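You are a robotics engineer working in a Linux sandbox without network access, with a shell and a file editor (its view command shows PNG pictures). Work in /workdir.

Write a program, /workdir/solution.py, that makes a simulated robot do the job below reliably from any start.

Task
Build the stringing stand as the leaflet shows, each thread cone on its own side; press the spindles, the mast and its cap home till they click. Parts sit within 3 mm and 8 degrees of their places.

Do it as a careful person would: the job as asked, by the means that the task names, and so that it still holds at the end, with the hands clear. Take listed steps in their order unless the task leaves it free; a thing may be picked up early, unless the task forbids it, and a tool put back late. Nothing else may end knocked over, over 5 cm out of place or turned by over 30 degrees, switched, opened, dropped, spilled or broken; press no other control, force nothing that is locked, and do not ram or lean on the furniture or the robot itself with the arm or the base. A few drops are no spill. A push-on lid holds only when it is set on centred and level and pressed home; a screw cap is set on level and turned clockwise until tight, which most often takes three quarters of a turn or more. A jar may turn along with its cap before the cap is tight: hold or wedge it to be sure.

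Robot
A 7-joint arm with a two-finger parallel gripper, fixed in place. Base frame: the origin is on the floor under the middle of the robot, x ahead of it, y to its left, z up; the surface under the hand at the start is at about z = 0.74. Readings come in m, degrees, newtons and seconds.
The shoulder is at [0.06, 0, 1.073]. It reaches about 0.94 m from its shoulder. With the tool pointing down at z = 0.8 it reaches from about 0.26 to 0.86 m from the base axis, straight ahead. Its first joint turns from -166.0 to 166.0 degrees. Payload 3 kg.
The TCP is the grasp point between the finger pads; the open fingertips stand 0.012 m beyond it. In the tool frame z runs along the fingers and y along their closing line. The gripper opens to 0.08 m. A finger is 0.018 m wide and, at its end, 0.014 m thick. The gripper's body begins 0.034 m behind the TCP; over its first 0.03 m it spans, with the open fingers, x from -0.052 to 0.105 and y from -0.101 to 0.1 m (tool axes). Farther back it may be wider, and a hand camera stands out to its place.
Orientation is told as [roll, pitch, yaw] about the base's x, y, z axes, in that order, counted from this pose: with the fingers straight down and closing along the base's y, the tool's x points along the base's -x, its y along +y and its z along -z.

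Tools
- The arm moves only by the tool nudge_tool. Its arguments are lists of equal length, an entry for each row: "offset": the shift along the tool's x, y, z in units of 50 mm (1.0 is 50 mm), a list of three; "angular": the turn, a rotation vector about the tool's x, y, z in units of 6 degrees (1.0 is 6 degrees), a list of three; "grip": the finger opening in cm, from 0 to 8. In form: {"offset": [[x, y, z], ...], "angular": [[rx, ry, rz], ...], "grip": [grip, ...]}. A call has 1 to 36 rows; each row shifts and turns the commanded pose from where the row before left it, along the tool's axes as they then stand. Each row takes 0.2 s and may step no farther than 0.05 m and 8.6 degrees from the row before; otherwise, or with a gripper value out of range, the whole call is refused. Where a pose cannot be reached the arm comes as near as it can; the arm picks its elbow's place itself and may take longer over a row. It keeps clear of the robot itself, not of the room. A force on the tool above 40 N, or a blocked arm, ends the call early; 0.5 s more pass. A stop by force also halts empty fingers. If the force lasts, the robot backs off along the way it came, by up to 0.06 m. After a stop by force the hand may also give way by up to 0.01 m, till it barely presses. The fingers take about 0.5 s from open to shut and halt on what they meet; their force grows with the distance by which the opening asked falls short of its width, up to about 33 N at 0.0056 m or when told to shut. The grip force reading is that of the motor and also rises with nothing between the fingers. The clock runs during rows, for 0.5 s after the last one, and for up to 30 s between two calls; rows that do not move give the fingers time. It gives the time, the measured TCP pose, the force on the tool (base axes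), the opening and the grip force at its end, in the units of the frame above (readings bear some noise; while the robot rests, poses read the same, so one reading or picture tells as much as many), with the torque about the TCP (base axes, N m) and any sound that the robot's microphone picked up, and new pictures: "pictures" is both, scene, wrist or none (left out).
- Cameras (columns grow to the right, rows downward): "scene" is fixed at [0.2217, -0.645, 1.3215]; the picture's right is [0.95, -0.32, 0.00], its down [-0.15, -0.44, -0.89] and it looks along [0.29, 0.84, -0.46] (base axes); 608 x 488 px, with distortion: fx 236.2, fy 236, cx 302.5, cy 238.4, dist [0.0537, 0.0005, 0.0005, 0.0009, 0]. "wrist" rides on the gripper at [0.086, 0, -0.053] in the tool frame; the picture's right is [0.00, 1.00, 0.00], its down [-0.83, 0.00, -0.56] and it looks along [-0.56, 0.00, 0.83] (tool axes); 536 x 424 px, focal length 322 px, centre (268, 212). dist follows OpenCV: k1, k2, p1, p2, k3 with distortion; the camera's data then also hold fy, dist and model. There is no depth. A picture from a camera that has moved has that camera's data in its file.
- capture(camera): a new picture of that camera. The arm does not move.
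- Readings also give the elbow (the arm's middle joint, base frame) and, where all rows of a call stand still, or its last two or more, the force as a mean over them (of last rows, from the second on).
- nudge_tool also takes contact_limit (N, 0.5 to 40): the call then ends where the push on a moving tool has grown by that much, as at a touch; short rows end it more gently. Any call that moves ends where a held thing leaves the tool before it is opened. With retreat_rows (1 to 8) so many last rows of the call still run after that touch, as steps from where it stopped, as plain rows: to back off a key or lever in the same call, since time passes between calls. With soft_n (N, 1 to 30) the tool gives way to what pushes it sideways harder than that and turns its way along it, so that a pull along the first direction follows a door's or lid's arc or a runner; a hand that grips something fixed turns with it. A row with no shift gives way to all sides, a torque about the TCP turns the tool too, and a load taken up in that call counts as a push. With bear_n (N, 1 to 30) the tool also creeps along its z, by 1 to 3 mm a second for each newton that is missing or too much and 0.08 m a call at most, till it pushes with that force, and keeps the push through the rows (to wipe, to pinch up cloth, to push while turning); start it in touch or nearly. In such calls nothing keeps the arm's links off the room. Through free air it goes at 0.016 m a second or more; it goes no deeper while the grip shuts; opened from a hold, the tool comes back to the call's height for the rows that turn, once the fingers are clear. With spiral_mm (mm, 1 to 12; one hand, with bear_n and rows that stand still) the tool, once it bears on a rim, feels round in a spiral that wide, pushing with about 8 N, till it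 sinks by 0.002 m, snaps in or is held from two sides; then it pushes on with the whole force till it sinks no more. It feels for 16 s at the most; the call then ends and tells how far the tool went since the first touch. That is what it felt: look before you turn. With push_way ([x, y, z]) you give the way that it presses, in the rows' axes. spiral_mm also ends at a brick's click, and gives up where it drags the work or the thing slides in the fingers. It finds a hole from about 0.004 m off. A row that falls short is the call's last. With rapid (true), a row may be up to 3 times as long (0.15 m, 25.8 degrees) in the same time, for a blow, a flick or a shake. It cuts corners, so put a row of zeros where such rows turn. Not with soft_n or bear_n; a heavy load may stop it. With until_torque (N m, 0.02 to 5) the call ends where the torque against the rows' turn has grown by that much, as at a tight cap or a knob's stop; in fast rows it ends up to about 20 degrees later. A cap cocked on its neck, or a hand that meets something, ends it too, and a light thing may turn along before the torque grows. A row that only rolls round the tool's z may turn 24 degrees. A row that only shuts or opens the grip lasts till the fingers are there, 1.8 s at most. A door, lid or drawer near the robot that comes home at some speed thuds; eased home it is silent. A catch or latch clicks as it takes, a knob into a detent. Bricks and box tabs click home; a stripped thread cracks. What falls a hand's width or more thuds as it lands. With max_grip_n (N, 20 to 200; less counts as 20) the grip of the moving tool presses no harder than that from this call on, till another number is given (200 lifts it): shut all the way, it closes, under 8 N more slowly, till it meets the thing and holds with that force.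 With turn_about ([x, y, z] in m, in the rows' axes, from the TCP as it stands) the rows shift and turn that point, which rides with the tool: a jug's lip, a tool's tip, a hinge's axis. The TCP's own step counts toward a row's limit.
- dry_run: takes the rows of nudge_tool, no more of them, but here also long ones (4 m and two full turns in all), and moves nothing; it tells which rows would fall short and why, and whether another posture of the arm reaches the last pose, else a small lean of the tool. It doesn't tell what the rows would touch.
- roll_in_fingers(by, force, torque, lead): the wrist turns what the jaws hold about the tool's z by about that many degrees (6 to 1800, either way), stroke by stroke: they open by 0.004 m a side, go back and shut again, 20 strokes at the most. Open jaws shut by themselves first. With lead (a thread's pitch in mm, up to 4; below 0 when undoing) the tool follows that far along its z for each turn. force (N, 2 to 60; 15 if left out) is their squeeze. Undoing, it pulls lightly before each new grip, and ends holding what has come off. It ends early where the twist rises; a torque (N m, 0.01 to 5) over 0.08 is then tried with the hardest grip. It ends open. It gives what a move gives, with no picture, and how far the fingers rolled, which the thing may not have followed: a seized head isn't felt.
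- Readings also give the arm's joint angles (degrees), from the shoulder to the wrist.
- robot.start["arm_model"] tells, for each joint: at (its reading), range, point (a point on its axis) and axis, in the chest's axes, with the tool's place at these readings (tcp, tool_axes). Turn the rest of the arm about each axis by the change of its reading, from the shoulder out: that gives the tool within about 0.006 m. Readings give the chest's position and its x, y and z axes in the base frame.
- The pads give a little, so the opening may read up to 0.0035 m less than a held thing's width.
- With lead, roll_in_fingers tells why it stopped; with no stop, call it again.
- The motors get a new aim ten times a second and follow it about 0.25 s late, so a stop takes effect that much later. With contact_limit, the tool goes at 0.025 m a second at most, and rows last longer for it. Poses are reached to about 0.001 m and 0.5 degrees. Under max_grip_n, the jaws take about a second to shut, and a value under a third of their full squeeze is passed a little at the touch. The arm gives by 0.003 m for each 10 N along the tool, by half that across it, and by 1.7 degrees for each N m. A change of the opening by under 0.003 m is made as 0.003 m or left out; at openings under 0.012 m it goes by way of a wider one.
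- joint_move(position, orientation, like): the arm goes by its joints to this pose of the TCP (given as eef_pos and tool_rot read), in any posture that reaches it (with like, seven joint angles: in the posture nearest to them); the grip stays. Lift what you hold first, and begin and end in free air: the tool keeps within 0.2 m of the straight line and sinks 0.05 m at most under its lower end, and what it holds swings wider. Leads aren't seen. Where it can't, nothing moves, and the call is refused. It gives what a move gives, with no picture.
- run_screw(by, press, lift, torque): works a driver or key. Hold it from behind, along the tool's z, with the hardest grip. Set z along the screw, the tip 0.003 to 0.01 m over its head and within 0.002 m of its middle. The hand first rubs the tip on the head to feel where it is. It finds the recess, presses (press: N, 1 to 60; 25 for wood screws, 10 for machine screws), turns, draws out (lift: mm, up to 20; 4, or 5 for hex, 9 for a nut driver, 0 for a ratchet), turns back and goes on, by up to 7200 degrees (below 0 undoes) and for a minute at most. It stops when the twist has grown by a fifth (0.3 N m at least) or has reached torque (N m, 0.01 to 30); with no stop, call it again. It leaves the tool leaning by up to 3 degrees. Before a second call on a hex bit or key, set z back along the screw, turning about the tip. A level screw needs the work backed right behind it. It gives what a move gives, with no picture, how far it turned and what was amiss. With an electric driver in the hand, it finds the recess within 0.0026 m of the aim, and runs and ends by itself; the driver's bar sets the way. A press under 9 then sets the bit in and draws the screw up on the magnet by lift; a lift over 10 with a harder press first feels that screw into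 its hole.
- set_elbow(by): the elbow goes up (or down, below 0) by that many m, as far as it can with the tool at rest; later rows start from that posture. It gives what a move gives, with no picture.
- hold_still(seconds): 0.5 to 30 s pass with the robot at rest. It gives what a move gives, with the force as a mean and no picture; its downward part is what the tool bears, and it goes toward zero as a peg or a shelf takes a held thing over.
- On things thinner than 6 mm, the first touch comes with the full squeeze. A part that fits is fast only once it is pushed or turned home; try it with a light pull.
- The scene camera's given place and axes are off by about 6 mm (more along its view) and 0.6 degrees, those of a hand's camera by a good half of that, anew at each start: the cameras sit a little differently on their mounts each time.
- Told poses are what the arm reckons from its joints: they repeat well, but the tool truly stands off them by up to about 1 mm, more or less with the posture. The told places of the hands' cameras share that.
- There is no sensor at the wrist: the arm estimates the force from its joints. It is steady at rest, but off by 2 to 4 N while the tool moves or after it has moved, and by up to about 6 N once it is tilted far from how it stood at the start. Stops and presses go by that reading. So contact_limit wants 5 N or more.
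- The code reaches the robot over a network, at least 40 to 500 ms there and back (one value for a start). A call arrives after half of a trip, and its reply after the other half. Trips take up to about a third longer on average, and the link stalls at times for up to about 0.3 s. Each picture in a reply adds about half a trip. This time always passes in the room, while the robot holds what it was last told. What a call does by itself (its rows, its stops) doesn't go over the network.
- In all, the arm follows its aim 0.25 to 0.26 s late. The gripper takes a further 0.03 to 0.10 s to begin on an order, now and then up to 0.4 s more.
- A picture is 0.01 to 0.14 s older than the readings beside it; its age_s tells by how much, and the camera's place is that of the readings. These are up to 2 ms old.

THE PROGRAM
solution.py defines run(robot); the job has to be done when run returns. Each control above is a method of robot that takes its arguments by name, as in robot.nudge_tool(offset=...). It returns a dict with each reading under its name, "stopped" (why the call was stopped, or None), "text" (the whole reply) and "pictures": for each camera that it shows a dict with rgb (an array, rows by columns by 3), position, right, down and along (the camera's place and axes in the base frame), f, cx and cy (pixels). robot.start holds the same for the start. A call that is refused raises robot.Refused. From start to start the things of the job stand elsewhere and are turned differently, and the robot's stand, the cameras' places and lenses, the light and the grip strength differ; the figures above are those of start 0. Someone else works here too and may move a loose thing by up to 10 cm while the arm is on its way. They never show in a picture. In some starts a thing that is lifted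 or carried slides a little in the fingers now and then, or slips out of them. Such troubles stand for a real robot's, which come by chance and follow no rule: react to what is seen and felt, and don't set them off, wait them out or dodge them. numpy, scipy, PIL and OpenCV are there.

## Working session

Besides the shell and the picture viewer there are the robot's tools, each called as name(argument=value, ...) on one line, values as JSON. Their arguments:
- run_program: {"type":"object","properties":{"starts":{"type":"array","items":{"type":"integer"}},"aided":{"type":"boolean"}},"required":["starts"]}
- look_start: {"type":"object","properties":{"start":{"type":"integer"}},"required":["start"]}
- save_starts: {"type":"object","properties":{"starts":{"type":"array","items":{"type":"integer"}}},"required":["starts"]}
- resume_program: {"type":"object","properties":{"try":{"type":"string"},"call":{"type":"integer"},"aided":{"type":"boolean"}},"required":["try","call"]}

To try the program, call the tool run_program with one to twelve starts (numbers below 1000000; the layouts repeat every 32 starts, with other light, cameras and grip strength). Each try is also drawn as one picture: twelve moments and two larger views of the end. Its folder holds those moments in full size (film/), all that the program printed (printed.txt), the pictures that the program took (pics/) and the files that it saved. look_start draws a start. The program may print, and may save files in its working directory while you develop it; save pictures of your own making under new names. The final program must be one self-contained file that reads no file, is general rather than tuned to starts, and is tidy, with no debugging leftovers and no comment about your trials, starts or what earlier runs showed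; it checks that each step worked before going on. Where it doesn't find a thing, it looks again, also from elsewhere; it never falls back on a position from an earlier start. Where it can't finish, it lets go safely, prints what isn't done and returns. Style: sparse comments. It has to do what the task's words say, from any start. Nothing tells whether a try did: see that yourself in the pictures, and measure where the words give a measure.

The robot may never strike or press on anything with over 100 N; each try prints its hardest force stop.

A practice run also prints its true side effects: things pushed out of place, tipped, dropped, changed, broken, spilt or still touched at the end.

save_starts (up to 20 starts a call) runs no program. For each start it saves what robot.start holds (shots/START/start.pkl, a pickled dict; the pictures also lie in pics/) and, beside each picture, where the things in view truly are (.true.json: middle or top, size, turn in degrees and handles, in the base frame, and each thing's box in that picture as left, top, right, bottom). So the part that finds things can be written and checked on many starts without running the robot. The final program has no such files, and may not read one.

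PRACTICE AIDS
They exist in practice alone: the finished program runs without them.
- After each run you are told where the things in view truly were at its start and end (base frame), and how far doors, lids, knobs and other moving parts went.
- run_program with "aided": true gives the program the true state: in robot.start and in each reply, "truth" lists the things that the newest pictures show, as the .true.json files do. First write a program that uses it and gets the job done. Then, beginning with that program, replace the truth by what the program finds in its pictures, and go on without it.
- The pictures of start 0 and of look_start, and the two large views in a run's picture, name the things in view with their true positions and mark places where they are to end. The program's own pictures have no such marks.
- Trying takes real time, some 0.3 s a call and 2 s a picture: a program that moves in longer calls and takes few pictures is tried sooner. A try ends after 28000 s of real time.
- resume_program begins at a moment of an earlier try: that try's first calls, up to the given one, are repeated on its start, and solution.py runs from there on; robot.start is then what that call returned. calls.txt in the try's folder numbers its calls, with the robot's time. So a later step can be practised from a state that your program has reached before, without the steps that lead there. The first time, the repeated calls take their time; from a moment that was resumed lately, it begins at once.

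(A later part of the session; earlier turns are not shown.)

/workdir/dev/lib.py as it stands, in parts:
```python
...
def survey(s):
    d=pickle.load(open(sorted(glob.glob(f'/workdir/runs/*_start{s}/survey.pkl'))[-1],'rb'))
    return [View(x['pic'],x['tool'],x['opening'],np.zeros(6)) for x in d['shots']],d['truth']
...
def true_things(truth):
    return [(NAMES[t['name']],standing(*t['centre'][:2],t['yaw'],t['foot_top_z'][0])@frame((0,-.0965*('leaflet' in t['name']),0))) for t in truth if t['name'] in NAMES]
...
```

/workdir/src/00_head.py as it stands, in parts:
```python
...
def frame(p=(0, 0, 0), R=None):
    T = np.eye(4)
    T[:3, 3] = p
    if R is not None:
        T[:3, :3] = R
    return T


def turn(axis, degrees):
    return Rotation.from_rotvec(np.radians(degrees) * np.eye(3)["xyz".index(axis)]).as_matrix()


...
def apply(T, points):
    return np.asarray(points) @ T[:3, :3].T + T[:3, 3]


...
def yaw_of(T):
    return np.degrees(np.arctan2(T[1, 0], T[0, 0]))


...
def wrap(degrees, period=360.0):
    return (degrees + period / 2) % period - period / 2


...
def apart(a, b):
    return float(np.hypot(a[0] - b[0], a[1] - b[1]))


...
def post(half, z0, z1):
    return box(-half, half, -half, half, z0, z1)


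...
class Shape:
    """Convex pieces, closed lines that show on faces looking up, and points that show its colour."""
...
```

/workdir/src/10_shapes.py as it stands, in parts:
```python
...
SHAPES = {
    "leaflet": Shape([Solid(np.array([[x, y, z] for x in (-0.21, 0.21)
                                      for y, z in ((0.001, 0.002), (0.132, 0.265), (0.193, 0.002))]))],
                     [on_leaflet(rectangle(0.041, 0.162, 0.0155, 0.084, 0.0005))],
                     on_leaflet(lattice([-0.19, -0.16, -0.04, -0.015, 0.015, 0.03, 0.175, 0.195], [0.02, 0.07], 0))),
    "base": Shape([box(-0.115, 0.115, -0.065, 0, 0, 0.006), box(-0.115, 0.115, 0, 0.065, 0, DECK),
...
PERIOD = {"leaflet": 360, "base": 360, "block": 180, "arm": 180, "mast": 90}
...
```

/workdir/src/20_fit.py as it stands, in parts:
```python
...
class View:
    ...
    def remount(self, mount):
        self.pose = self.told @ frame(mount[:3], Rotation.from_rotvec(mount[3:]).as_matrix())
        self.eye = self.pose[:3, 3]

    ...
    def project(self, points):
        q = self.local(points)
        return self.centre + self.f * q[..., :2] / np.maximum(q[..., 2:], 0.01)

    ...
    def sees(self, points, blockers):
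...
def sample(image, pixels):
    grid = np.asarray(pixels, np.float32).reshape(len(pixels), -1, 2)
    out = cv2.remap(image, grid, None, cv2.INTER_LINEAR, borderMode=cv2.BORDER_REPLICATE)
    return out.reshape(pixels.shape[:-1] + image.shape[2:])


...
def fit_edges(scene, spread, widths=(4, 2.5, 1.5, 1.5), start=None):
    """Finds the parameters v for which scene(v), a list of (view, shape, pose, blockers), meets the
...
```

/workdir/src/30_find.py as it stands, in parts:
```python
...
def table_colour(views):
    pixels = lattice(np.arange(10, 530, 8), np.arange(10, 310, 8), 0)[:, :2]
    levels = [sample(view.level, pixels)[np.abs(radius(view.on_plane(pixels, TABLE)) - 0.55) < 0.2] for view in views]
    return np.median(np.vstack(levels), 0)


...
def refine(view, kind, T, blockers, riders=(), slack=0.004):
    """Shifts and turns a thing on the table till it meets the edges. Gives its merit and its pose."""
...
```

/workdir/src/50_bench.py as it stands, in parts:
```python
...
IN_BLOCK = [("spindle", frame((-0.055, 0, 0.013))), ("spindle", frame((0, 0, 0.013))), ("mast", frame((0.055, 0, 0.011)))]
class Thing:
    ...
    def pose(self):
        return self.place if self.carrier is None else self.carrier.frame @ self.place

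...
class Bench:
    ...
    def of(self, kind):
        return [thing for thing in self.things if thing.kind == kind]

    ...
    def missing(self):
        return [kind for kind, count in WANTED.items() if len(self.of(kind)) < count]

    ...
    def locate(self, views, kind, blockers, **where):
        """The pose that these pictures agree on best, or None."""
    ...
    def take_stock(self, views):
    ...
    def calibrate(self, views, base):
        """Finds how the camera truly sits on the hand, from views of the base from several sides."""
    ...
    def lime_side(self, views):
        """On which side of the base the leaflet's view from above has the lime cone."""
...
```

run_program(starts=[52,53,54,55,56,57,58,59,60,61,62,63], aided=true)

```text
start 52: the program ran to its end; ended at 29 s after 15 calls; force stops 0; side effects: none; picture: runs/014_start52/film.png
truly, at the start (base frame, m): stringing stand base middle [0.396, 0.331, 0.753], turned -35.0 degrees; cone seat middle [0.535, 0.583, 0.751], turned 76.0 degrees; lime thread cone middle [0.408, 0.649, 0.798], turned -125.0 degrees; cone seat middle [0.389, 0.811, 0.751], turned 110.0 degrees; violet thread cone middle [0.629, 0.499, 0.798], turned -156.0 degrees; thread guide arm middle [0.68, 0.26, 0.746], turned -58.0 degrees; small bead cup middle [0.259, 0.503, 0.753], turned 164.0 degrees; cone spindle middle [0.669, 0.409, 0.803], turned -35.0 degrees; cone spindle middle [0.714, 0.377, 0.803], turned -35.0 degrees; square mast middle [0.759, 0.345, 0.85], turned -35.0 degrees; mast cap middle [0.797, 0.193, 0.75], turned -15.0 degrees
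truly, at the end (base frame, m): stringing stand base middle [0.396, 0.331, 0.753], turned -35.0 degrees; cone seat middle [0.535, 0.583, 0.751], turned 76.0 degrees; lime thread cone middle [0.408, 0.649, 0.798], turned -125.0 degrees; cone seat middle [0.389, 0.811, 0.751], turned 110.0 degrees; violet thread cone middle [0.629, 0.499, 0.798], turned -156.0 degrees; thread guide arm middle [0.68, 0.26, 0.746], turned -58.0 degrees; small bead cup middle [0.259, 0.503, 0.753], turned 164.0 degrees; cone spindle middle [0.669, 0.409, 0.803], turned -35.0 degrees; cone spindle middle [0.714, 0.377, 0.803], turned -35.0 degrees; square mast middle [0.759, 0.345, 0.85], turned -35.0 degrees; spindle block middle [0.714, 0.377, 0.754], turned -35.0 degrees

start 53: the program ran to its end; ended at 18 s after 15 calls; force stops 0; side effects: none; picture: runs/014_start53/film.png
truly, at the start (base frame, m): stringing stand base middle [0.352, -0.43, 0.753], turned -140.0 degrees; cone seat middle [0.536, -0.372, 0.751], turned -39.0 degrees; lime thread cone middle [0.309, -0.149, 0.798], turned 19.0 degrees; cone seat middle [0.649, -0.2, 0.751], turned 106.0 degrees; violet thread cone middle [0.482, -0.485, 0.798], turned -113.0 degrees; thread guide arm middle [0.12, -0.555, 0.746], turned 48.0 degrees; small bead cup middle [0.561, -0.127, 0.753], turned -81.0 degrees; cone spindle middle [0.295, -0.643, 0.803], turned -158.0 degrees; cone spindle middle [0.244, -0.663, 0.803], turned -158.0 degrees; square mast middle [0.193, -0.683, 0.85], turned -158.0 degrees; mast cap middle [0.22, -0.354, 0.75], turned -46.0 degrees
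truly, at the end (base frame, m): stringing stand base middle [0.352, -0.43, 0.753], turned -140.0 degrees; cone seat middle [0.536, -0.372, 0.751], turned -39.0 degrees; lime thread cone middle [0.309, -0.149, 0.798], turned 19.0 degrees; cone seat middle [0.649, -0.2, 0.751], turned 106.0 degrees; violet thread cone middle [0.482, -0.485, 0.798], turned -113.0 degrees; thread guide arm middle [0.12, -0.555, 0.746], turned 48.0 degrees; small bead cup middle [0.561, -0.127, 0.753], turned -81.0 degrees; cone spindle middle [0.295, -0.643, 0.803], turned -158.0 degrees; cone spindle middle [0.244, -0.663, 0.803], turned -158.0 degrees; square mast middle [0.193, -0.683, 0.85], turned -158.0 degrees; mast cap middle [0.22, -0.354, 0.75], turned -46.0 degrees; stringing stand leaflet middle [0.603, -0.611, 0.873], turned -135.0 degrees; spindle block middle [0.244, -0.663, 0.754], turned -158.0 degrees

start 54: the program ran to its end; ended at 20 s after 15 calls; force stops 0; side effects: none; picture: runs/014_start54/film.png
truly, at the start (base frame, m): stringing stand base middle [0.438, -0.057, 0.753], turned -82.0 degrees; cone seat middle [0.59, 0.162, 0.751], turned 124.0 degrees; lime thread cone middle [0.622, 0.039, 0.798], turned 66.0 degrees; cone seat middle [0.407, 0.147, 0.751], turned 141.0 degrees; violet thread cone middle [0.785, 0.221, 0.798], turned 111.0 degrees; thread guide arm middle [0.56, -0.187, 0.746], turned -91.0 degrees; small bead cup middle [0.686, 0.263, 0.753], turned -77.0 degrees; cone spindle middle [0.659, -0.1, 0.803], turned -76.0 degrees; cone spindle middle [0.672, -0.153, 0.803], turned -76.0 degrees; square mast middle [0.685, -0.207, 0.85], turned -76.0 degrees; mast cap middle [0.619, -0.351, 0.75], turned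 -142.0 degrees; spindle block middle [0.672, -0.153, 0.754], turned -76.0 degrees
truly, at the end (base frame, m): stringing stand base middle [0.438, -0.057, 0.753], turned -82.0 degrees; cone seat middle [0.59, 0.162, 0.751], turned 124.0 degrees; lime thread cone middle [0.622, 0.039, 0.798], turned 66.0 degrees; cone seat middle [0.407, 0.147, 0.751], turned 141.0 degrees; violet thread cone middle [0.785, 0.221, 0.798], turned 111.0 degrees; thread guide arm middle [0.56, -0.187, 0.746], turned -91.0 degrees; small bead cup middle [0.686, 0.263, 0.753], turned -77.0 degrees; cone spindle middle [0.659, -0.1, 0.803], turned -76.0 degrees; cone spindle middle [0.672, -0.153, 0.803], turned -76.0 degrees; square mast middle [0.685, -0.207, 0.85], turned -76.0 degrees; mast cap middle [0.619, -0.351, 0.75], turned -142.0 degrees; spindle block middle [0.672, -0.153, 0.754], turned -76.0 degrees; stringing stand leaflet middle [0.929, -0.089, 0.873], turned -84.0 degrees

start 55: the program ran to its end; ended at 21 s after 15 calls; force stops 0; side effects: none; picture: runs/014_start55/film.png
truly, at the start (base frame, m): stringing stand base middle [0.658, -0.05, 0.753], turned -100.0 degrees; cone seat middle [0.487, 0.159, 0.751], turned 103.0 degrees; lime thread cone middle [0.576, 0.14, 0.798], turned 177.0 degrees; cone seat middle [0.448, 0.011, 0.751], turned 131.0 degrees; violet thread cone middle [0.486, 0.314, 0.798], turned -139.0 degrees; thread guide arm middle [0.442, -0.167, 0.746], turned -166.0 degrees; small bead cup middle [0.632, 0.334, 0.753], turned 29.0 degrees; cone spindle middle [0.639, -0.275, 0.803], turned -71.0 degrees; cone spindle middle [0.657, -0.327, 0.803], turned -71.0 degrees; square mast middle [0.675, -0.379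, 0.85], turned -71.0 degrees; mast cap middle [0.834, -0.344, 0.75], turned -90.0 degrees; spindle block middle [0.657, -0.327, 0.754], turned -71.0 degrees
truly, at the end (base frame, m): stringing stand base middle [0.658, -0.05, 0.753], turned -100.0 degrees; cone seat middle [0.487, 0.159, 0.751], turned 103.0 degrees; lime thread cone middle [0.576, 0.14, 0.798], turned 177.0 degrees; cone seat middle [0.448, 0.011, 0.751], turned 131.0 degrees; violet thread cone middle [0.486, 0.314, 0.798], turned -139.0 degrees; thread guide arm middle [0.442, -0.167, 0.746], turned -166.0 degrees; small bead cup middle [0.632, 0.334, 0.753], turned 29.0 degrees; cone spindle middle [0.639, -0.275, 0.803], turned -71.0 degrees; cone spindle middle [0.657, -0.327, 0.803], turned -71.0 degrees; square mast middle [0.675, -0.379, 0.85], turned -71.0 degrees; mast cap middle [0.834, -0.344, 0.75], turned -90.0 degrees; stringing stand leaflet middle [0.94, -0.035, 0.873], turned -102.0 degrees; spindle block middle [0.657, -0.327, 0.754], turned -71.0 degrees

start 56: the program ran to its end; ended at 19 s after 15 calls; force stops 0; side effects: none; picture: runs/014_start56/film.png
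truly, at the start (base frame, m): stringing stand base middle [0.604, -0.127, 0.753], turned -94.0 degrees; cone seat middle [0.364, -0.212, 0.751], turned -39.0 degrees; lime thread cone middle [0.789, 0.122, 0.798], turned -84.0 degrees; cone seat middle [0.536, 0.077, 0.751], turned 84.0 degrees; violet thread cone middle [0.36, -0.068, 0.798], turned -50.0 degrees; thread guide arm middle [0.736, -0.305, 0.746], turned 97.0 degrees; small bead cup middle [0.647, 0.169, 0.753], turned 170.0 degrees; cone spindle middle [0.649, -0.369, 0.803], turned -92.0 degrees; cone spindle middle [0.647, -0.424, 0.803], turned -92.0 degrees; square mast middle [0.645, -0.479, 0.85], turned -92.0 degrees; mast cap middle [0.608, -0.298, 0.75], turned -54.0 degrees; spindle block middle [0.647, -0.424, 0.754], turned -92.0 degrees
truly, at the end (base frame, m): stringing stand base middle [0.604, -0.127, 0.753], turned -94.0 degrees; cone seat middle [0.364, -0.212, 0.751], turned -39.0 degrees; lime thread cone middle [0.789, 0.122, 0.798], turned -84.0 degrees; cone seat middle [0.536, 0.077, 0.751], turned 84.0 degrees; violet thread cone middle [0.36, -0.068, 0.798], turned -50.0 degrees; thread guide arm middle [0.736, -0.305, 0.746], turned 97.0 degrees; small bead cup middle [0.647, 0.169, 0.753], turned 170.0 degrees; cone spindle middle [0.649, -0.369, 0.803], turned -92.0 degrees; cone spindle middle [0.647, -0.424, 0.803], turned -92.0 degrees; square mast middle [0.645, -0.479, 0.85], turned -92.0 degrees; mast cap middle [0.608, -0.298, 0.75], turned -54.0 degrees; stringing stand leaflet middle [0.898, -0.201, 0.873], turned -84.0 degrees; spindle block middle [0.647, -0.424, 0.754], turned -92.0 degrees

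start 57: the program ran to its end; ended at 25 s after 15 calls; force stops 0; side effects: none; picture: runs/014_start57/film.png
truly, at the start (base frame, m): stringing stand base middle [0.476, 0.445, 0.753], turned -46.0 degrees; cone seat middle [0.189, 0.627, 0.751], turned 5.0 degrees; lime thread cone middle [0.257, 0.53, 0.798], turned -8.0 degrees; cone seat middle [0.158, 0.77, 0.751], turned -153.0 degrees; violet thread cone middle [0.29, 0.718, 0.798], turned 96.0 degrees; thread guide arm middle [0.402, 0.273, 0.746], turned 176.0 degrees; small bead cup middle [0.515, 0.589, 0.753], turned -13.0 degrees; cone spindle middle [0.713, 0.439, 0.803], turned -50.0 degrees; cone spindle middle [0.748, 0.397, 0.803], turned -50.0 degrees; square mast middle [0.784, 0.355, 0.85], turned -50.0 degrees; mast cap middle [0.742, 0.272, 0.75], turned -141.0 degrees
truly, at the end (base frame, m): stringing stand base middle [0.476, 0.445, 0.753], turned -46.0 degrees; cone seat middle [0.189, 0.627, 0.751], turned 5.0 degrees; lime thread cone middle [0.257, 0.53, 0.798], turned -8.0 degrees; cone seat middle [0.158, 0.77, 0.751], turned -153.0 degrees; violet thread cone middle [0.29, 0.718, 0.798], turned 96.0 degrees; thread guide arm middle [0.402, 0.273, 0.746], turned 176.0 degrees; small bead cup middle [0.515, 0.589, 0.753], turned -13.0 degrees; cone spindle middle [0.748, 0.397, 0.803], turned -50.0 degrees; square mast middle [0.784, 0.355, 0.85], turned -50.0 degrees; mast cap middle [0.742, 0.272, 0.75], turned -141.0 degrees; stringing stand leaflet middle [0.767, 0.625, 0.873], turned -43.0 degrees; spindle block middle [0.748, 0.397, 0.754], turned -50.0 degrees

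start 58: the program ran to its end; ended at 22 s after 15 calls; force stops 0; side effects: none; picture: runs/014_start58/film.png
truly, at the start (base frame, m): stringing stand base middle [0.473, 0.46, 0.753], turned -44.0 degrees; cone seat middle [0.514, 0.595, 0.751], turned 100.0 degrees; lime thread cone middle [0.321, 0.729, 0.798], turned -40.0 degrees; cone seat middle [0.359, 0.374, 0.751], turned -143.0 degrees; violet thread cone middle [0.26, 0.566, 0.798], turned 125.0 degrees; thread guide arm middle [0.597, 0.254, 0.746], turned 133.0 degrees; small bead cup middle [0.122, 0.7, 0.753], turned 91.0 degrees; cone spindle middle [0.668, 0.4, 0.803], turned -24.0 degrees; cone spindle middle [0.718, 0.377, 0.803], turned -24.0 degrees; square mast middle [0.768, 0.355, 0.85], turned -24.0 degrees; mast cap middle [0.605, 0.559, 0.75], turned 137.0 degrees; spindle block middle [0.718, 0.377, 0.754], turned -24.0 degrees
truly, at the end (base frame, m): stringing stand base middle [0.473, 0.46, 0.753], turned -44.0 degrees; cone seat middle [0.514, 0.595, 0.751], turned 100.0 degrees; lime thread cone middle [0.321, 0.729, 0.798], turned -40.0 degrees; cone seat middle [0.359, 0.374, 0.751], turned -143.0 degrees; violet thread cone middle [0.26, 0.566, 0.798], turned 125.0 degrees; thread guide arm middle [0.597, 0.254, 0.746], turned 133.0 degrees; small bead cup middle [0.122, 0.7, 0.753], turned 91.0 degrees; cone spindle middle [0.668, 0.4, 0.803], turned -24.0 degrees; cone spindle middle [0.718, 0.377, 0.803], turned -24.0 degrees; square mast middle [0.768, 0.355, 0.85], turned -24.0 degrees; mast cap middle [0.605, 0.559, 0.75], turned 137.0 degrees; stringing stand leaflet middle [0.738, 0.651, 0.873], turned -52.0 degrees; spindle block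 middle [0.718, 0.377, 0.754], turned -24.0 degrees

start 59: the program ran to its end; ended at 23 s after 15 calls; force stops 0; side effects: none; picture: runs/014_start59/film.png
truly, at the start (base frame, m): stringing stand base middle [0.57, -0.1, 0.753], turned -90.0 degrees; cone seat middle [0.655, 0.078, 0.751], turned 27.0 degrees; lime thread cone middle [0.366, 0.212, 0.798], turned -109.0 degrees; cone seat middle [0.686, -0.011, 0.751], turned -179.0 degrees; violet thread cone middle [0.521, 0.122, 0.798], turned 147.0 degrees; thread guide arm middle [0.392, -0.203, 0.746], turned 57.0 degrees; small bead cup middle [0.676, 0.226, 0.753], turned 155.0 degrees; cone spindle middle [0.613, -0.304, 0.803], turned -106.0 degrees; cone spindle middle [0.598, -0.356, 0.803], turned -106.0 degrees; square mast middle [0.583, -0.409, 0.85], turned -106.0 degrees; mast cap middle [0.648, -0.482, 0.75], turned 8.0 degrees
truly, at the end (base frame, m): stringing stand base middle [0.57, -0.1, 0.753], turned -90.0 degrees; cone seat middle [0.655, 0.078, 0.751], turned 27.0 degrees; lime thread cone middle [0.366, 0.212, 0.798], turned -109.0 degrees; cone seat middle [0.686, -0.011, 0.751], turned -179.0 degrees; violet thread cone middle [0.521, 0.122, 0.798], turned 147.0 degrees; thread guide arm middle [0.392, -0.203, 0.746], turned 57.0 degrees; small bead cup middle [0.676, 0.226, 0.753], turned 155.0 degrees; cone spindle middle [0.613, -0.304, 0.803], turned -106.0 degrees; cone spindle middle [0.598, -0.356, 0.803], turned -106.0 degrees; square mast middle [0.583, -0.409, 0.85], turned -106.0 degrees; mast cap middle [0.648, -0.482, 0.75], turned 8.0 degrees; stringing stand leaflet middle [0.862, -0.028, 0.873], turned -83.0 degrees;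 spindle block middle [0.598, -0.356, 0.754], turned -106.0 degrees

start 60: the program ran to its end; ended at 23 s after 15 calls; force stops 0; side effects: none; picture: runs/014_start60/film.png
truly, at the start (base frame, m): stringing stand base middle [0.439, 0.235, 0.753], turned 104.0 degrees; cone seat middle [0.552, 0.704, 0.751], turned 84.0 degrees; lime thread cone middle [0.285, 0.493, 0.798], turned -160.0 degrees; cone seat middle [0.381, 0.664, 0.751], turned -67.0 degrees; violet thread cone middle [0.496, 0.485, 0.798], turned 133.0 degrees; thread guide arm middle [0.771, 0.113, 0.746], turned -129.0 degrees; small bead cup middle [0.19, 0.61, 0.753], turned 151.0 degrees; cone spindle middle [0.642, 0.326, 0.803], turned -40.0 degrees; cone spindle middle [0.685, 0.291, 0.803], turned -40.0 degrees; square mast middle [0.727, 0.256, 0.85], turned -40.0 degrees; mast cap middle [0.715, 0.459, 0.75], turned 103.0 degrees; spindle block middle [0.685, 0.291, 0.754], turned -40.0 degrees
truly, at the end (base frame, m): stringing stand base middle [0.439, 0.235, 0.753], turned 104.0 degrees; cone seat middle [0.552, 0.704, 0.751], turned 84.0 degrees; lime thread cone middle [0.285, 0.493, 0.798], turned -160.0 degrees; cone seat middle [0.381, 0.664, 0.751], turned -67.0 degrees; violet thread cone middle [0.496, 0.485, 0.798], turned 133.0 degrees; thread guide arm middle [0.771, 0.113, 0.746], turned -129.0 degrees; small bead cup middle [0.19, 0.61, 0.753], turned 151.0 degrees; cone spindle middle [0.642, 0.326, 0.803], turned -40.0 degrees; cone spindle middle [0.685, 0.291, 0.803], turned -40.0 degrees; square mast middle [0.727, 0.256, 0.85], turned -40.0 degrees; mast cap middle [0.715, 0.459, 0.75], turned 103.0 degrees; spindle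 block middle [0.685, 0.291, 0.754], turned -40.0 degrees

start 61: the program ran to its end; ended at 19 s after 15 calls; force stops 0; side effects: none; picture: runs/014_start61/film.png
truly, at the start (base frame, m): stringing stand base middle [0.421, -0.227, 0.753], turned -3.0 degrees; cone seat middle [0.593, 0.084, 0.751], turned 137.0 degrees; lime thread cone middle [0.454, 0.106, 0.798], turned -102.0 degrees; cone seat middle [0.465, 0.013, 0.751], turned -118.0 degrees; violet thread cone middle [0.698, -0.113, 0.798], turned 41.0 degrees; thread guide arm middle [0.6, -0.422, 0.746], turned -102.0 degrees; small bead cup middle [0.619, 0.214, 0.753], turned 174.0 degrees; cone spindle middle [0.693, -0.341, 0.803], turned -84.0 degrees; cone spindle middle [0.699, -0.396, 0.803], turned -84.0 degrees; square mast middle [0.704, -0.451, 0.85], turned -84.0 degrees; mast cap middle [0.572, -0.036, 0.75], turned 163.0 degrees; stringing stand leaflet middle [0.879, -0.063, 0.873], turned -88.0 degrees; spindle block middle [0.699, -0.396, 0.754], turned -84.0 degrees
truly, at the end (base frame, m): stringing stand base middle [0.421, -0.227, 0.753], turned -3.0 degrees; cone seat middle [0.593, 0.084, 0.751], turned 137.0 degrees; lime thread cone middle [0.454, 0.106, 0.798], turned -102.0 degrees; cone seat middle [0.465, 0.013, 0.751], turned -118.0 degrees; violet thread cone middle [0.698, -0.113, 0.798], turned 41.0 degrees; thread guide arm middle [0.6, -0.422, 0.746], turned -102.0 degrees; small bead cup middle [0.619, 0.214, 0.753], turned 174.0 degrees; cone spindle middle [0.693, -0.341, 0.803], turned -84.0 degrees; cone spindle middle [0.699, -0.396, 0.803], turned -84.0 degrees; square mast middle [0.704, -0.451, 0.85], turned -84.0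 degrees; mast cap middle [0.572, -0.036, 0.75], turned 163.0 degrees; spindle block middle [0.699, -0.396, 0.754], turned -84.0 degrees

start 62: the program ran to its end; ended at 22 s after 15 calls; force stops 0; side effects: none; picture: runs/014_start62/film.png
truly, at the start (base frame, m): stringing stand base middle [0.261, 0.41, 0.753], turned -50.0 degrees; cone seat middle [0.35, 0.524, 0.751], turned 65.0 degrees; lime thread cone middle [0.589, 0.497, 0.798], turned 61.0 degrees; cone seat middle [0.219, 0.795, 0.751], turned -180.0 degrees; violet thread cone middle [0.327, 0.744, 0.798], turned 64.0 degrees; thread guide arm middle [0.539, 0.319, 0.746], turned 127.0 degrees; small bead cup middle [0.469, 0.607, 0.753], turned 45.0 degrees; cone spindle middle [0.642, 0.422, 0.803], turned -58.0 degrees; cone spindle middle [0.671, 0.375, 0.803], turned -58.0 degrees; square mast middle [0.7, 0.328, 0.85], turned -58.0 degrees; mast cap middle [0.8, 0.417, 0.75], turned -8.0 degrees
truly, at the end (base frame, m): stringing stand base middle [0.261, 0.41, 0.753], turned -50.0 degrees; cone seat middle [0.35, 0.524, 0.751], turned 65.0 degrees; cone seat middle [0.219, 0.795, 0.751], turned -180.0 degrees; violet thread cone middle [0.327, 0.744, 0.798], turned 64.0 degrees; thread guide arm middle [0.539, 0.319, 0.746], turned 127.0 degrees; small bead cup middle [0.469, 0.607, 0.753], turned 45.0 degrees

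start 63: the program ran to its end; ended at 19 s after 15 calls; force stops 0; side effects: none; picture: runs/014_start63/film.png
truly, at the start (base frame, m): stringing stand base middle [0.651, 0.46, 0.753], turned 110.0 degrees; cone seat middle [0.385, 0.443, 0.751], turned -19.0 degrees; lime thread cone middle [0.504, 0.755, 0.798], turned -98.0 degrees; cone seat middle [0.32, 0.617, 0.751], turned -20.0 degrees; violet thread cone middle [0.471, 0.556, 0.798], turned 141.0 degrees; thread guide arm middle [0.542, 0.236, 0.746], turned -29.0 degrees; small bead cup middle [0.398, 0.691, 0.753], turned 108.0 degrees; cone spindle middle [0.747, 0.281, 0.803], turned -11.0 degrees; cone spindle middle [0.801, 0.271, 0.803], turned -11.0 degrees; square mast middle [0.855, 0.26, 0.85], turned -11.0 degrees; mast cap middle [0.721, 0.175, 0.75], turned 2.0 degrees
truly, at the end (base frame, m): stringing stand base middle [0.651, 0.46, 0.753], turned 110.0 degrees; cone seat middle [0.385, 0.443, 0.751], turned -19.0 degrees; lime thread cone middle [0.504, 0.755, 0.798], turned -98.0 degrees; cone seat middle [0.32, 0.617, 0.751], turned -20.0 degrees; violet thread cone middle [0.471, 0.556, 0.798], turned 141.0 degrees; thread guide arm middle [0.542, 0.236, 0.746], turned -29.0 degrees; small bead cup middle [0.398, 0.691, 0.753], turned 108.0 degrees; cone spindle middle [0.747, 0.281, 0.803], turned -11.0 degrees; cone spindle middle [0.801, 0.271, 0.803], turned -11.0 degrees; square mast middle [0.855, 0.26, 0.85], turned -11.0 degrees; mast cap middle [0.721, 0.175, 0.75], turned 2.0 degrees; spindle block middle [0.801, 0.271, 0.754], turned -11.0 degrees; stringing stand leaflet middle [0.921, 0.53, 0.873], turned -43.0 degrees
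```

```bash
cd /workdir && cat > dev/t_stock.py <<'E'
exec(open('/workdir/dev/lib.py').read())
cv2.setNumThreads(1)
for s in map(int,sys.argv[1:]):
    V,tr=survey(s); th=true_things(tr); t0=time.time()
    b=Bench(None); b.table=table_colour(V[:1])
    m,B=b.locate(V[:1],'base',[])
    if B is None: m,B=b.locate(V[2:3],'base',[]); print('  base not in first view')
    sup=b.calibrate([V[2],*V[4:]],B)
    for v in V: v.remount(b.mount)
    b.table=table_colour(V[:4]); t1=time.time()
    b.take_stock(V[1:4])
    txt=''
    for t in b.things:
        if t.carrier is not None: continue
        c=[(apart(t.pose[:3,3],U[:3,3]),abs(wrap(yaw_of(t.pose)-yaw_of(U),360 if t.kind=='block' else PERIOD.get(t.kind,.001)))) for k,U in th if k==t.kind]
        e=min(c) if c else (0,0)
        txt+=f" {t.kind[:4]} {t.merit:.2f}"[:-3]+f"{t.merit:.2f}"[1:]+(f"!!{e[0]*1e3:.0f}mm,{e[1]:.0f}" if e[0]>.006 or e[1]>3 else '')
    print(s,f'{t1-t0:.0f}+{time.time()-t1:.0f}s cal {sup:.2f}',txt,'MISSING' if b.missing() else '',*b.missing(),'side %.0f'%b.lime_side(V[1:4]) if b.of('leaflet') else '',np.round(b.of('block')[0].ends,1) if b.of('block') else '',flush=True)
    pickle.dump(([(t.kind,t.pose) for t in b.things],th),open(f'/workdir/tmp/world{s%32}.pkl','wb'))
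E
export OMP_NUM_THREADS=1 OPENBLAS_NUM_THREADS=1; (python3 dev/t_stock.py $(seq 32 47) > tmp/o1 2>&1 &  python3 dev/t_stock.py $(seq 48 63) > tmp/o2 2>&1; wait); cat tmp/o1 tmp/o2
```

```text
32 2+19s cal 0.56  leaf 0.58 base 0.56 lime 0.52 viol 0.56 arm 0.56 seat 0.62 seat 0.60 bloc 0.37 cap 0.67 cup 0.31  side -18 [0.7 0.8]
33 2+18s cal 0.66  leaf 0.66 base 0.59 lime 0.53 viol 0.54 arm 0.58 seat 0.67 seat 0.61 bloc 0.36 cap 0.67 cup 0.25  side -17 [0.4 0.8]
34 3+20s cal 0.64  leaf 0.65 base 0.58 lime 0.46 viol 0.39 arm 0.57 seat 0.52 seat 0.45 bloc 0.35 cap 0.42 cup 0.36  side -41 [0.3 0.7]
35 3+21s cal 0.74  leaf 0.70 base 0.63 lime 0.45 viol 0.41 arm 0.56 seat 0.59 seat 0.52 bloc 0.28 cap 0.57 cup 0.17  side -11 [0.5 0.8]
36 2+19s cal 0.74  leaf 0.67 base 0.64 lime 0.49 viol 0.49 arm 0.51 seat 0.66 seat 0.54 bloc 0.36 cap 0.67 cup 0.31  side -26 [0.2 0.7]
37 3+21s cal 0.65  leaf 0.65 base 0.58 lime 0.47 viol 0.56 arm 0.55 seat 0.53 seat 0.49 bloc 0.43!!1mm,179 cap 0.61 cup 0.31  side -14 [0.5 0.4]
38 3+21s cal 0.75  leaf 0.67 base 0.67 lime 0.40 viol 0.57 arm 0.46 seat 0.67 seat 0.66 bloc 0.41 cap 0.67 cup 0.41  side -24 [0.3 0.8]
  base not in first view
39 5+20s cal 0.71  leaf 0.70 base 0.66 lime 0.52 viol 0.48 arm 0.60 seat 0.59 seat 0.55 bloc 0.38 cap 0.62 cup 0.31  side -14 [0.2 0.4]
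40 2+16s cal 0.69  leaf 0.66 base 0.61 lime 0.44 viol 0.42 arm 0.47 seat 0.66 seat 0.64 bloc 0.31 cap 0.61 cup 0.28  side -33 [0.6 0.7]
41 1+16s cal 0.65  leaf 0.66 base 0.53 lime 0.44 viol 0.38 arm 0.54 seat 0.55 seat 0.50 bloc 0.32 cap 0.50 cup 0.30  side -29 [0.3 0.7]
  base not in first view
42 3+22s cal 0.68  leaf 0.71 base 0.63 lime 0.48 viol 0.45 arm 0.53 seat 0.60 seat 0.47 bloc 0.36 cap 0.62 cup 0.36  side -28 [0.4 0.8]
  base not in first view
43 3+23s cal 0.65  leaf 0.67 base 0.60 lime 0.38 viol 0.43 arm 0.53 seat 0.61 seat 0.39 bloc 0.34 cap 0.57 cup 0.20  side -25 [0.6 0.8]
  base not in first view
44 4+27s cal 0.66  leaf 0.65 base 0.63 lime 0.42 viol 0.47 arm 0.56 seat 0.59 seat 0.50 bloc 0.44!!3mm,180 cap 0.56 cup 0.42  side -17 [0.3 0.3]
  base not in first view
45 4+28s cal 0.67  leaf 0.65 base 0.63 lime 0.50 viol 0.53 arm 0.55 seat 0.63 bloc 0.41 cap 0.61 cup 0.26 MISSING seat side -26 [0.5 0.6]
46 5+29s cal 0.67  leaf 0.66 base 0.56 lime 0.48 viol 0.53 arm 0.52 seat 0.59 seat 0.41 bloc 0.36 cap 0.64 cup 0.27  side -34 [0.3 0.6]
47 4+32s cal 0.70  leaf 0.69 base 0.64 lime 0.60 viol 0.40 arm 0.53 seat 0.69 seat 0.65 bloc 0.39 cap 0.58 cup 0.47  side -21 [0.3 0.5]
48 4+19s cal 0.69  leaf 0.62 base 0.61 lime 0.53 viol 0.55 arm 0.57 seat 0.65 seat 0.39 bloc 0.39 cap 0.65 cup 0.24  side -60 [0.5 0.7]
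49 2+19s cal 0.70  leaf 0.61 base 0.63 lime 0.42 viol 0.55 arm 0.62 seat 0.66 seat 0.44 bloc 0.44 cap 0.64 cup 0.31  side -8 [0.4 0.7]
50 3+22s cal 0.67  leaf 0.70 base 0.61 lime 0.50 viol 0.46 arm 0.63 seat 0.63 seat 0.59 bloc 0.38 cap 0.61 cup 0.36  side -32 [0.6 0.7]
51 3+17s cal 0.61  leaf 0.55 base 0.51 lime 0.43 viol 0.48 arm 0.54 seat 0.57 seat 0.47 bloc 0.31 cap 0.48 cup 0.33  side -53 [0.3 0.7]
52 2+18s cal 0.63  leaf 0.70 base 0.50 lime 0.47 viol 0.46 arm 0.48 seat 0.50 seat 0.42 bloc 0.22!!2mm,179 cap 0.46 cup 0.32  side -4 [0.7 0.7]
53 3+23s cal 0.67  leaf 0.61 base 0.62 viol 0.43 arm 0.54 seat 0.61 seat 0.56 bloc 0.41 cap 0.49 cup 0.33 MISSING lime side -40 [0.4 0.7]
54 3+16s cal 0.63  leaf 0.59 base 0.51 lime 0.39 viol 0.53 arm 0.54 seat 0.54 bloc 0.41!!1mm,180 cap 0.59 cup 0.40 MISSING seat side -11 [0.8 0.7]
55 3+19s cal 0.63  leaf 0.69 base 0.50 lime 0.39 viol 0.32 arm 0.54 seat 0.45 seat 0.40 bloc 0.31 cap 0.36 cup 0.29  side -21 [0.4 0.5]
56 2+19s cal 0.58  leaf 0.66 base 0.50 lime 0.46 arm 0.37 seat 0.50 seat 0.24 bloc 0.21 cap 0.50 cup 0.32 MISSING violet side -13 [0.2 0.7]
57 2+17s cal 0.68  leaf 0.71 base 0.63 lime 0.46 viol 0.51 arm 0.56 seat 0.61 seat 0.53 bloc 0.36 cap 0.58 cup 0.38  side -5 [0.6 0.7]
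58 3+25s cal 0.69  leaf 0.62 base 0.66 lime 0.57 viol 0.52 arm 0.59 seat 0.70 seat 0.47 bloc 0.40 cap 0.68 cup 0.31  side -6 [0.5 0.7]
59 4+31s cal 0.71  leaf 0.59 base 0.64 viol 0.50 arm 0.50 seat 0.70 seat 0.66 bloc 0.38 cap 0.59 cup 0.28 MISSING lime side -54 [0.2 0.9]
60 4+28s cal 0.67  leaf 0.71 base 0.53 lime 0.47 viol 0.38 arm 0.53 seat 0.51 seat 0.44 bloc 0.24 cap 0.47 cup 0.23  side -18 [0.6 0.9]
61 4+29s cal 0.66  leaf 0.72 base 0.57 lime 0.31 viol 0.43 arm 0.52 seat 0.51 seat 0.30 bloc 0.37 cap 0.59 cup 0.39  side -27 [0.6 1.1]
  base not in first view
62 4+31s cal 0.67  leaf 0.61 base 0.54 lime 0.46 viol 0.50 arm 0.62 seat 0.58 seat 0.53 bloc 0.30 cap 0.50 cup 0.23  side -16 [0.4 0.5]
63 4+29s cal 0.64  leaf 0.70 base 0.50 lime 0.53 viol 0.47 arm 0.58 seat 0.64 seat 0.56 bloc 0.28!!0mm,179 cap 0.63 cup 0.33  side -22 [0.5 0.5]
```

```bash
cd /workdir && cat > dev/t_end.py <<'E'
exec(open('/workdir/dev/lib.py').read())
top=Shape(SHAPES['mast'].solids[2:]+[post(0.0074,0.11,0.178)])
for s in range(32,64):
    V,tr=survey(s); th=true_things(tr); b=Bench(None); b.calibrate([V[2],*V[4:]],dict(th)['base'])
    for v in V: v.remount(b.mount)
    table=table_colour(V[:4]); B=dict(th)['block']; out=[]
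    for T in (B,B@frame(R=turn('z',180))):
        e=c=n=0
        for v in V:
            sup,U=refine(v,'block',T,[])
            if v.sees(apply(U,SHAPES['block'].core),[]).mean()<.5: continue
            P=apply(U@IN_BLOCK[0][1],SHAPES['spindle'].core); Q=apply(U@frame(R=turn('z',180))@IN_BLOCK[0][1],SHAPES['spindle'].core)
            ok=v.sees(P,[])&v.sees(Q,[])
            if ok.any():
                L=sample(v.level,v.project(P[ok]))-table; c+=(L[:,2]-L[:,0]+.3*L.mean(1)).sum(); n+=ok.sum()
            e+=fit_edges(lambda u:[(v,SHAPES['spindle'],U@IN_BLOCK[0][1]@frame((*u,0)),[])],[.001,.001],(2,1.5))[1]
        out.append((c/max(n,1),e,n))
    print(s,'%.2f/%.2f e %.1f/%.1f n%d'%(out[0][0],out[1][0],out[0][1],out[1][1],n),end=' | ')
E
python3 dev/t_end.py
```

```text
32 0.25/-0.30 e 2.9/0.2 n20 | 33 0.12/-0.31 e 2.0/0.2 n24 | 34 0.16/-0.25 e 1.8/0.2 n24 | 35 0.07/-0.44 e 1.8/0.2 n15 | 36 0.08/-0.42 e 1.6/0.1 n9 | 37 0.12/-0.26 e 1.7/0.3 n14 | 38 0.14/-0.34 e 1.7/0.2 n18 | 39 0.15/-0.26 e 1.9/0.1 n12 | 40 0.15/-0.30 e 2.3/0.1 n12 | 41 0.20/-0.36 e 1.7/0.1 n8 | 42 0.21/-0.32 e 2.6/0.3 n18 | 43 0.14/-0.30 e 2.4/0.4 n24 | 44 0.16/-0.31 e 2.1/0.2 n6 | 45 0.17/-0.21 e 1.8/0.2 n13 | 46 0.15/-0.32 e 1.9/0.1 n13 | 47 0.23/-0.32 e 2.0/0.2 n13 | 48 0.19/-0.28 e 2.4/0.1 n8 | 49 0.22/-0.24 e 2.9/0.4 n22 | 50 0.18/-0.35 e 2.3/0.5 n10 | 51 0.20/-0.24 e 2.9/0.3 n16 | 52 0.23/-0.22 e 2.6/0.3 n18 | 53 0.21/-0.21 e 1.5/0.1 n12 | 54 0.26/-0.22 e 4.5/0.5 n33 | 55 0.39/-0.16 e 2.7/0.3 n18 | 56 0.22/-0.19 e 2.2/0.1 n18 | 57 0.09/-0.32 e 1.8/0.3 n13 | 58 0.16/-0.28 e 3.3/0.3 n21 | 59 0.24/-0.31 e 2.6/0.2 n14 | 60 0.17/-0.36 e 2.5/0.3 n30 | 61 0.07/-0.37 e 2.6/0.4 n16 | 62 0.11/-0.35 e 1.1/0.2 n6 | 63 0.14/-0.29 e 2.4/0.3 n10 | 
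```

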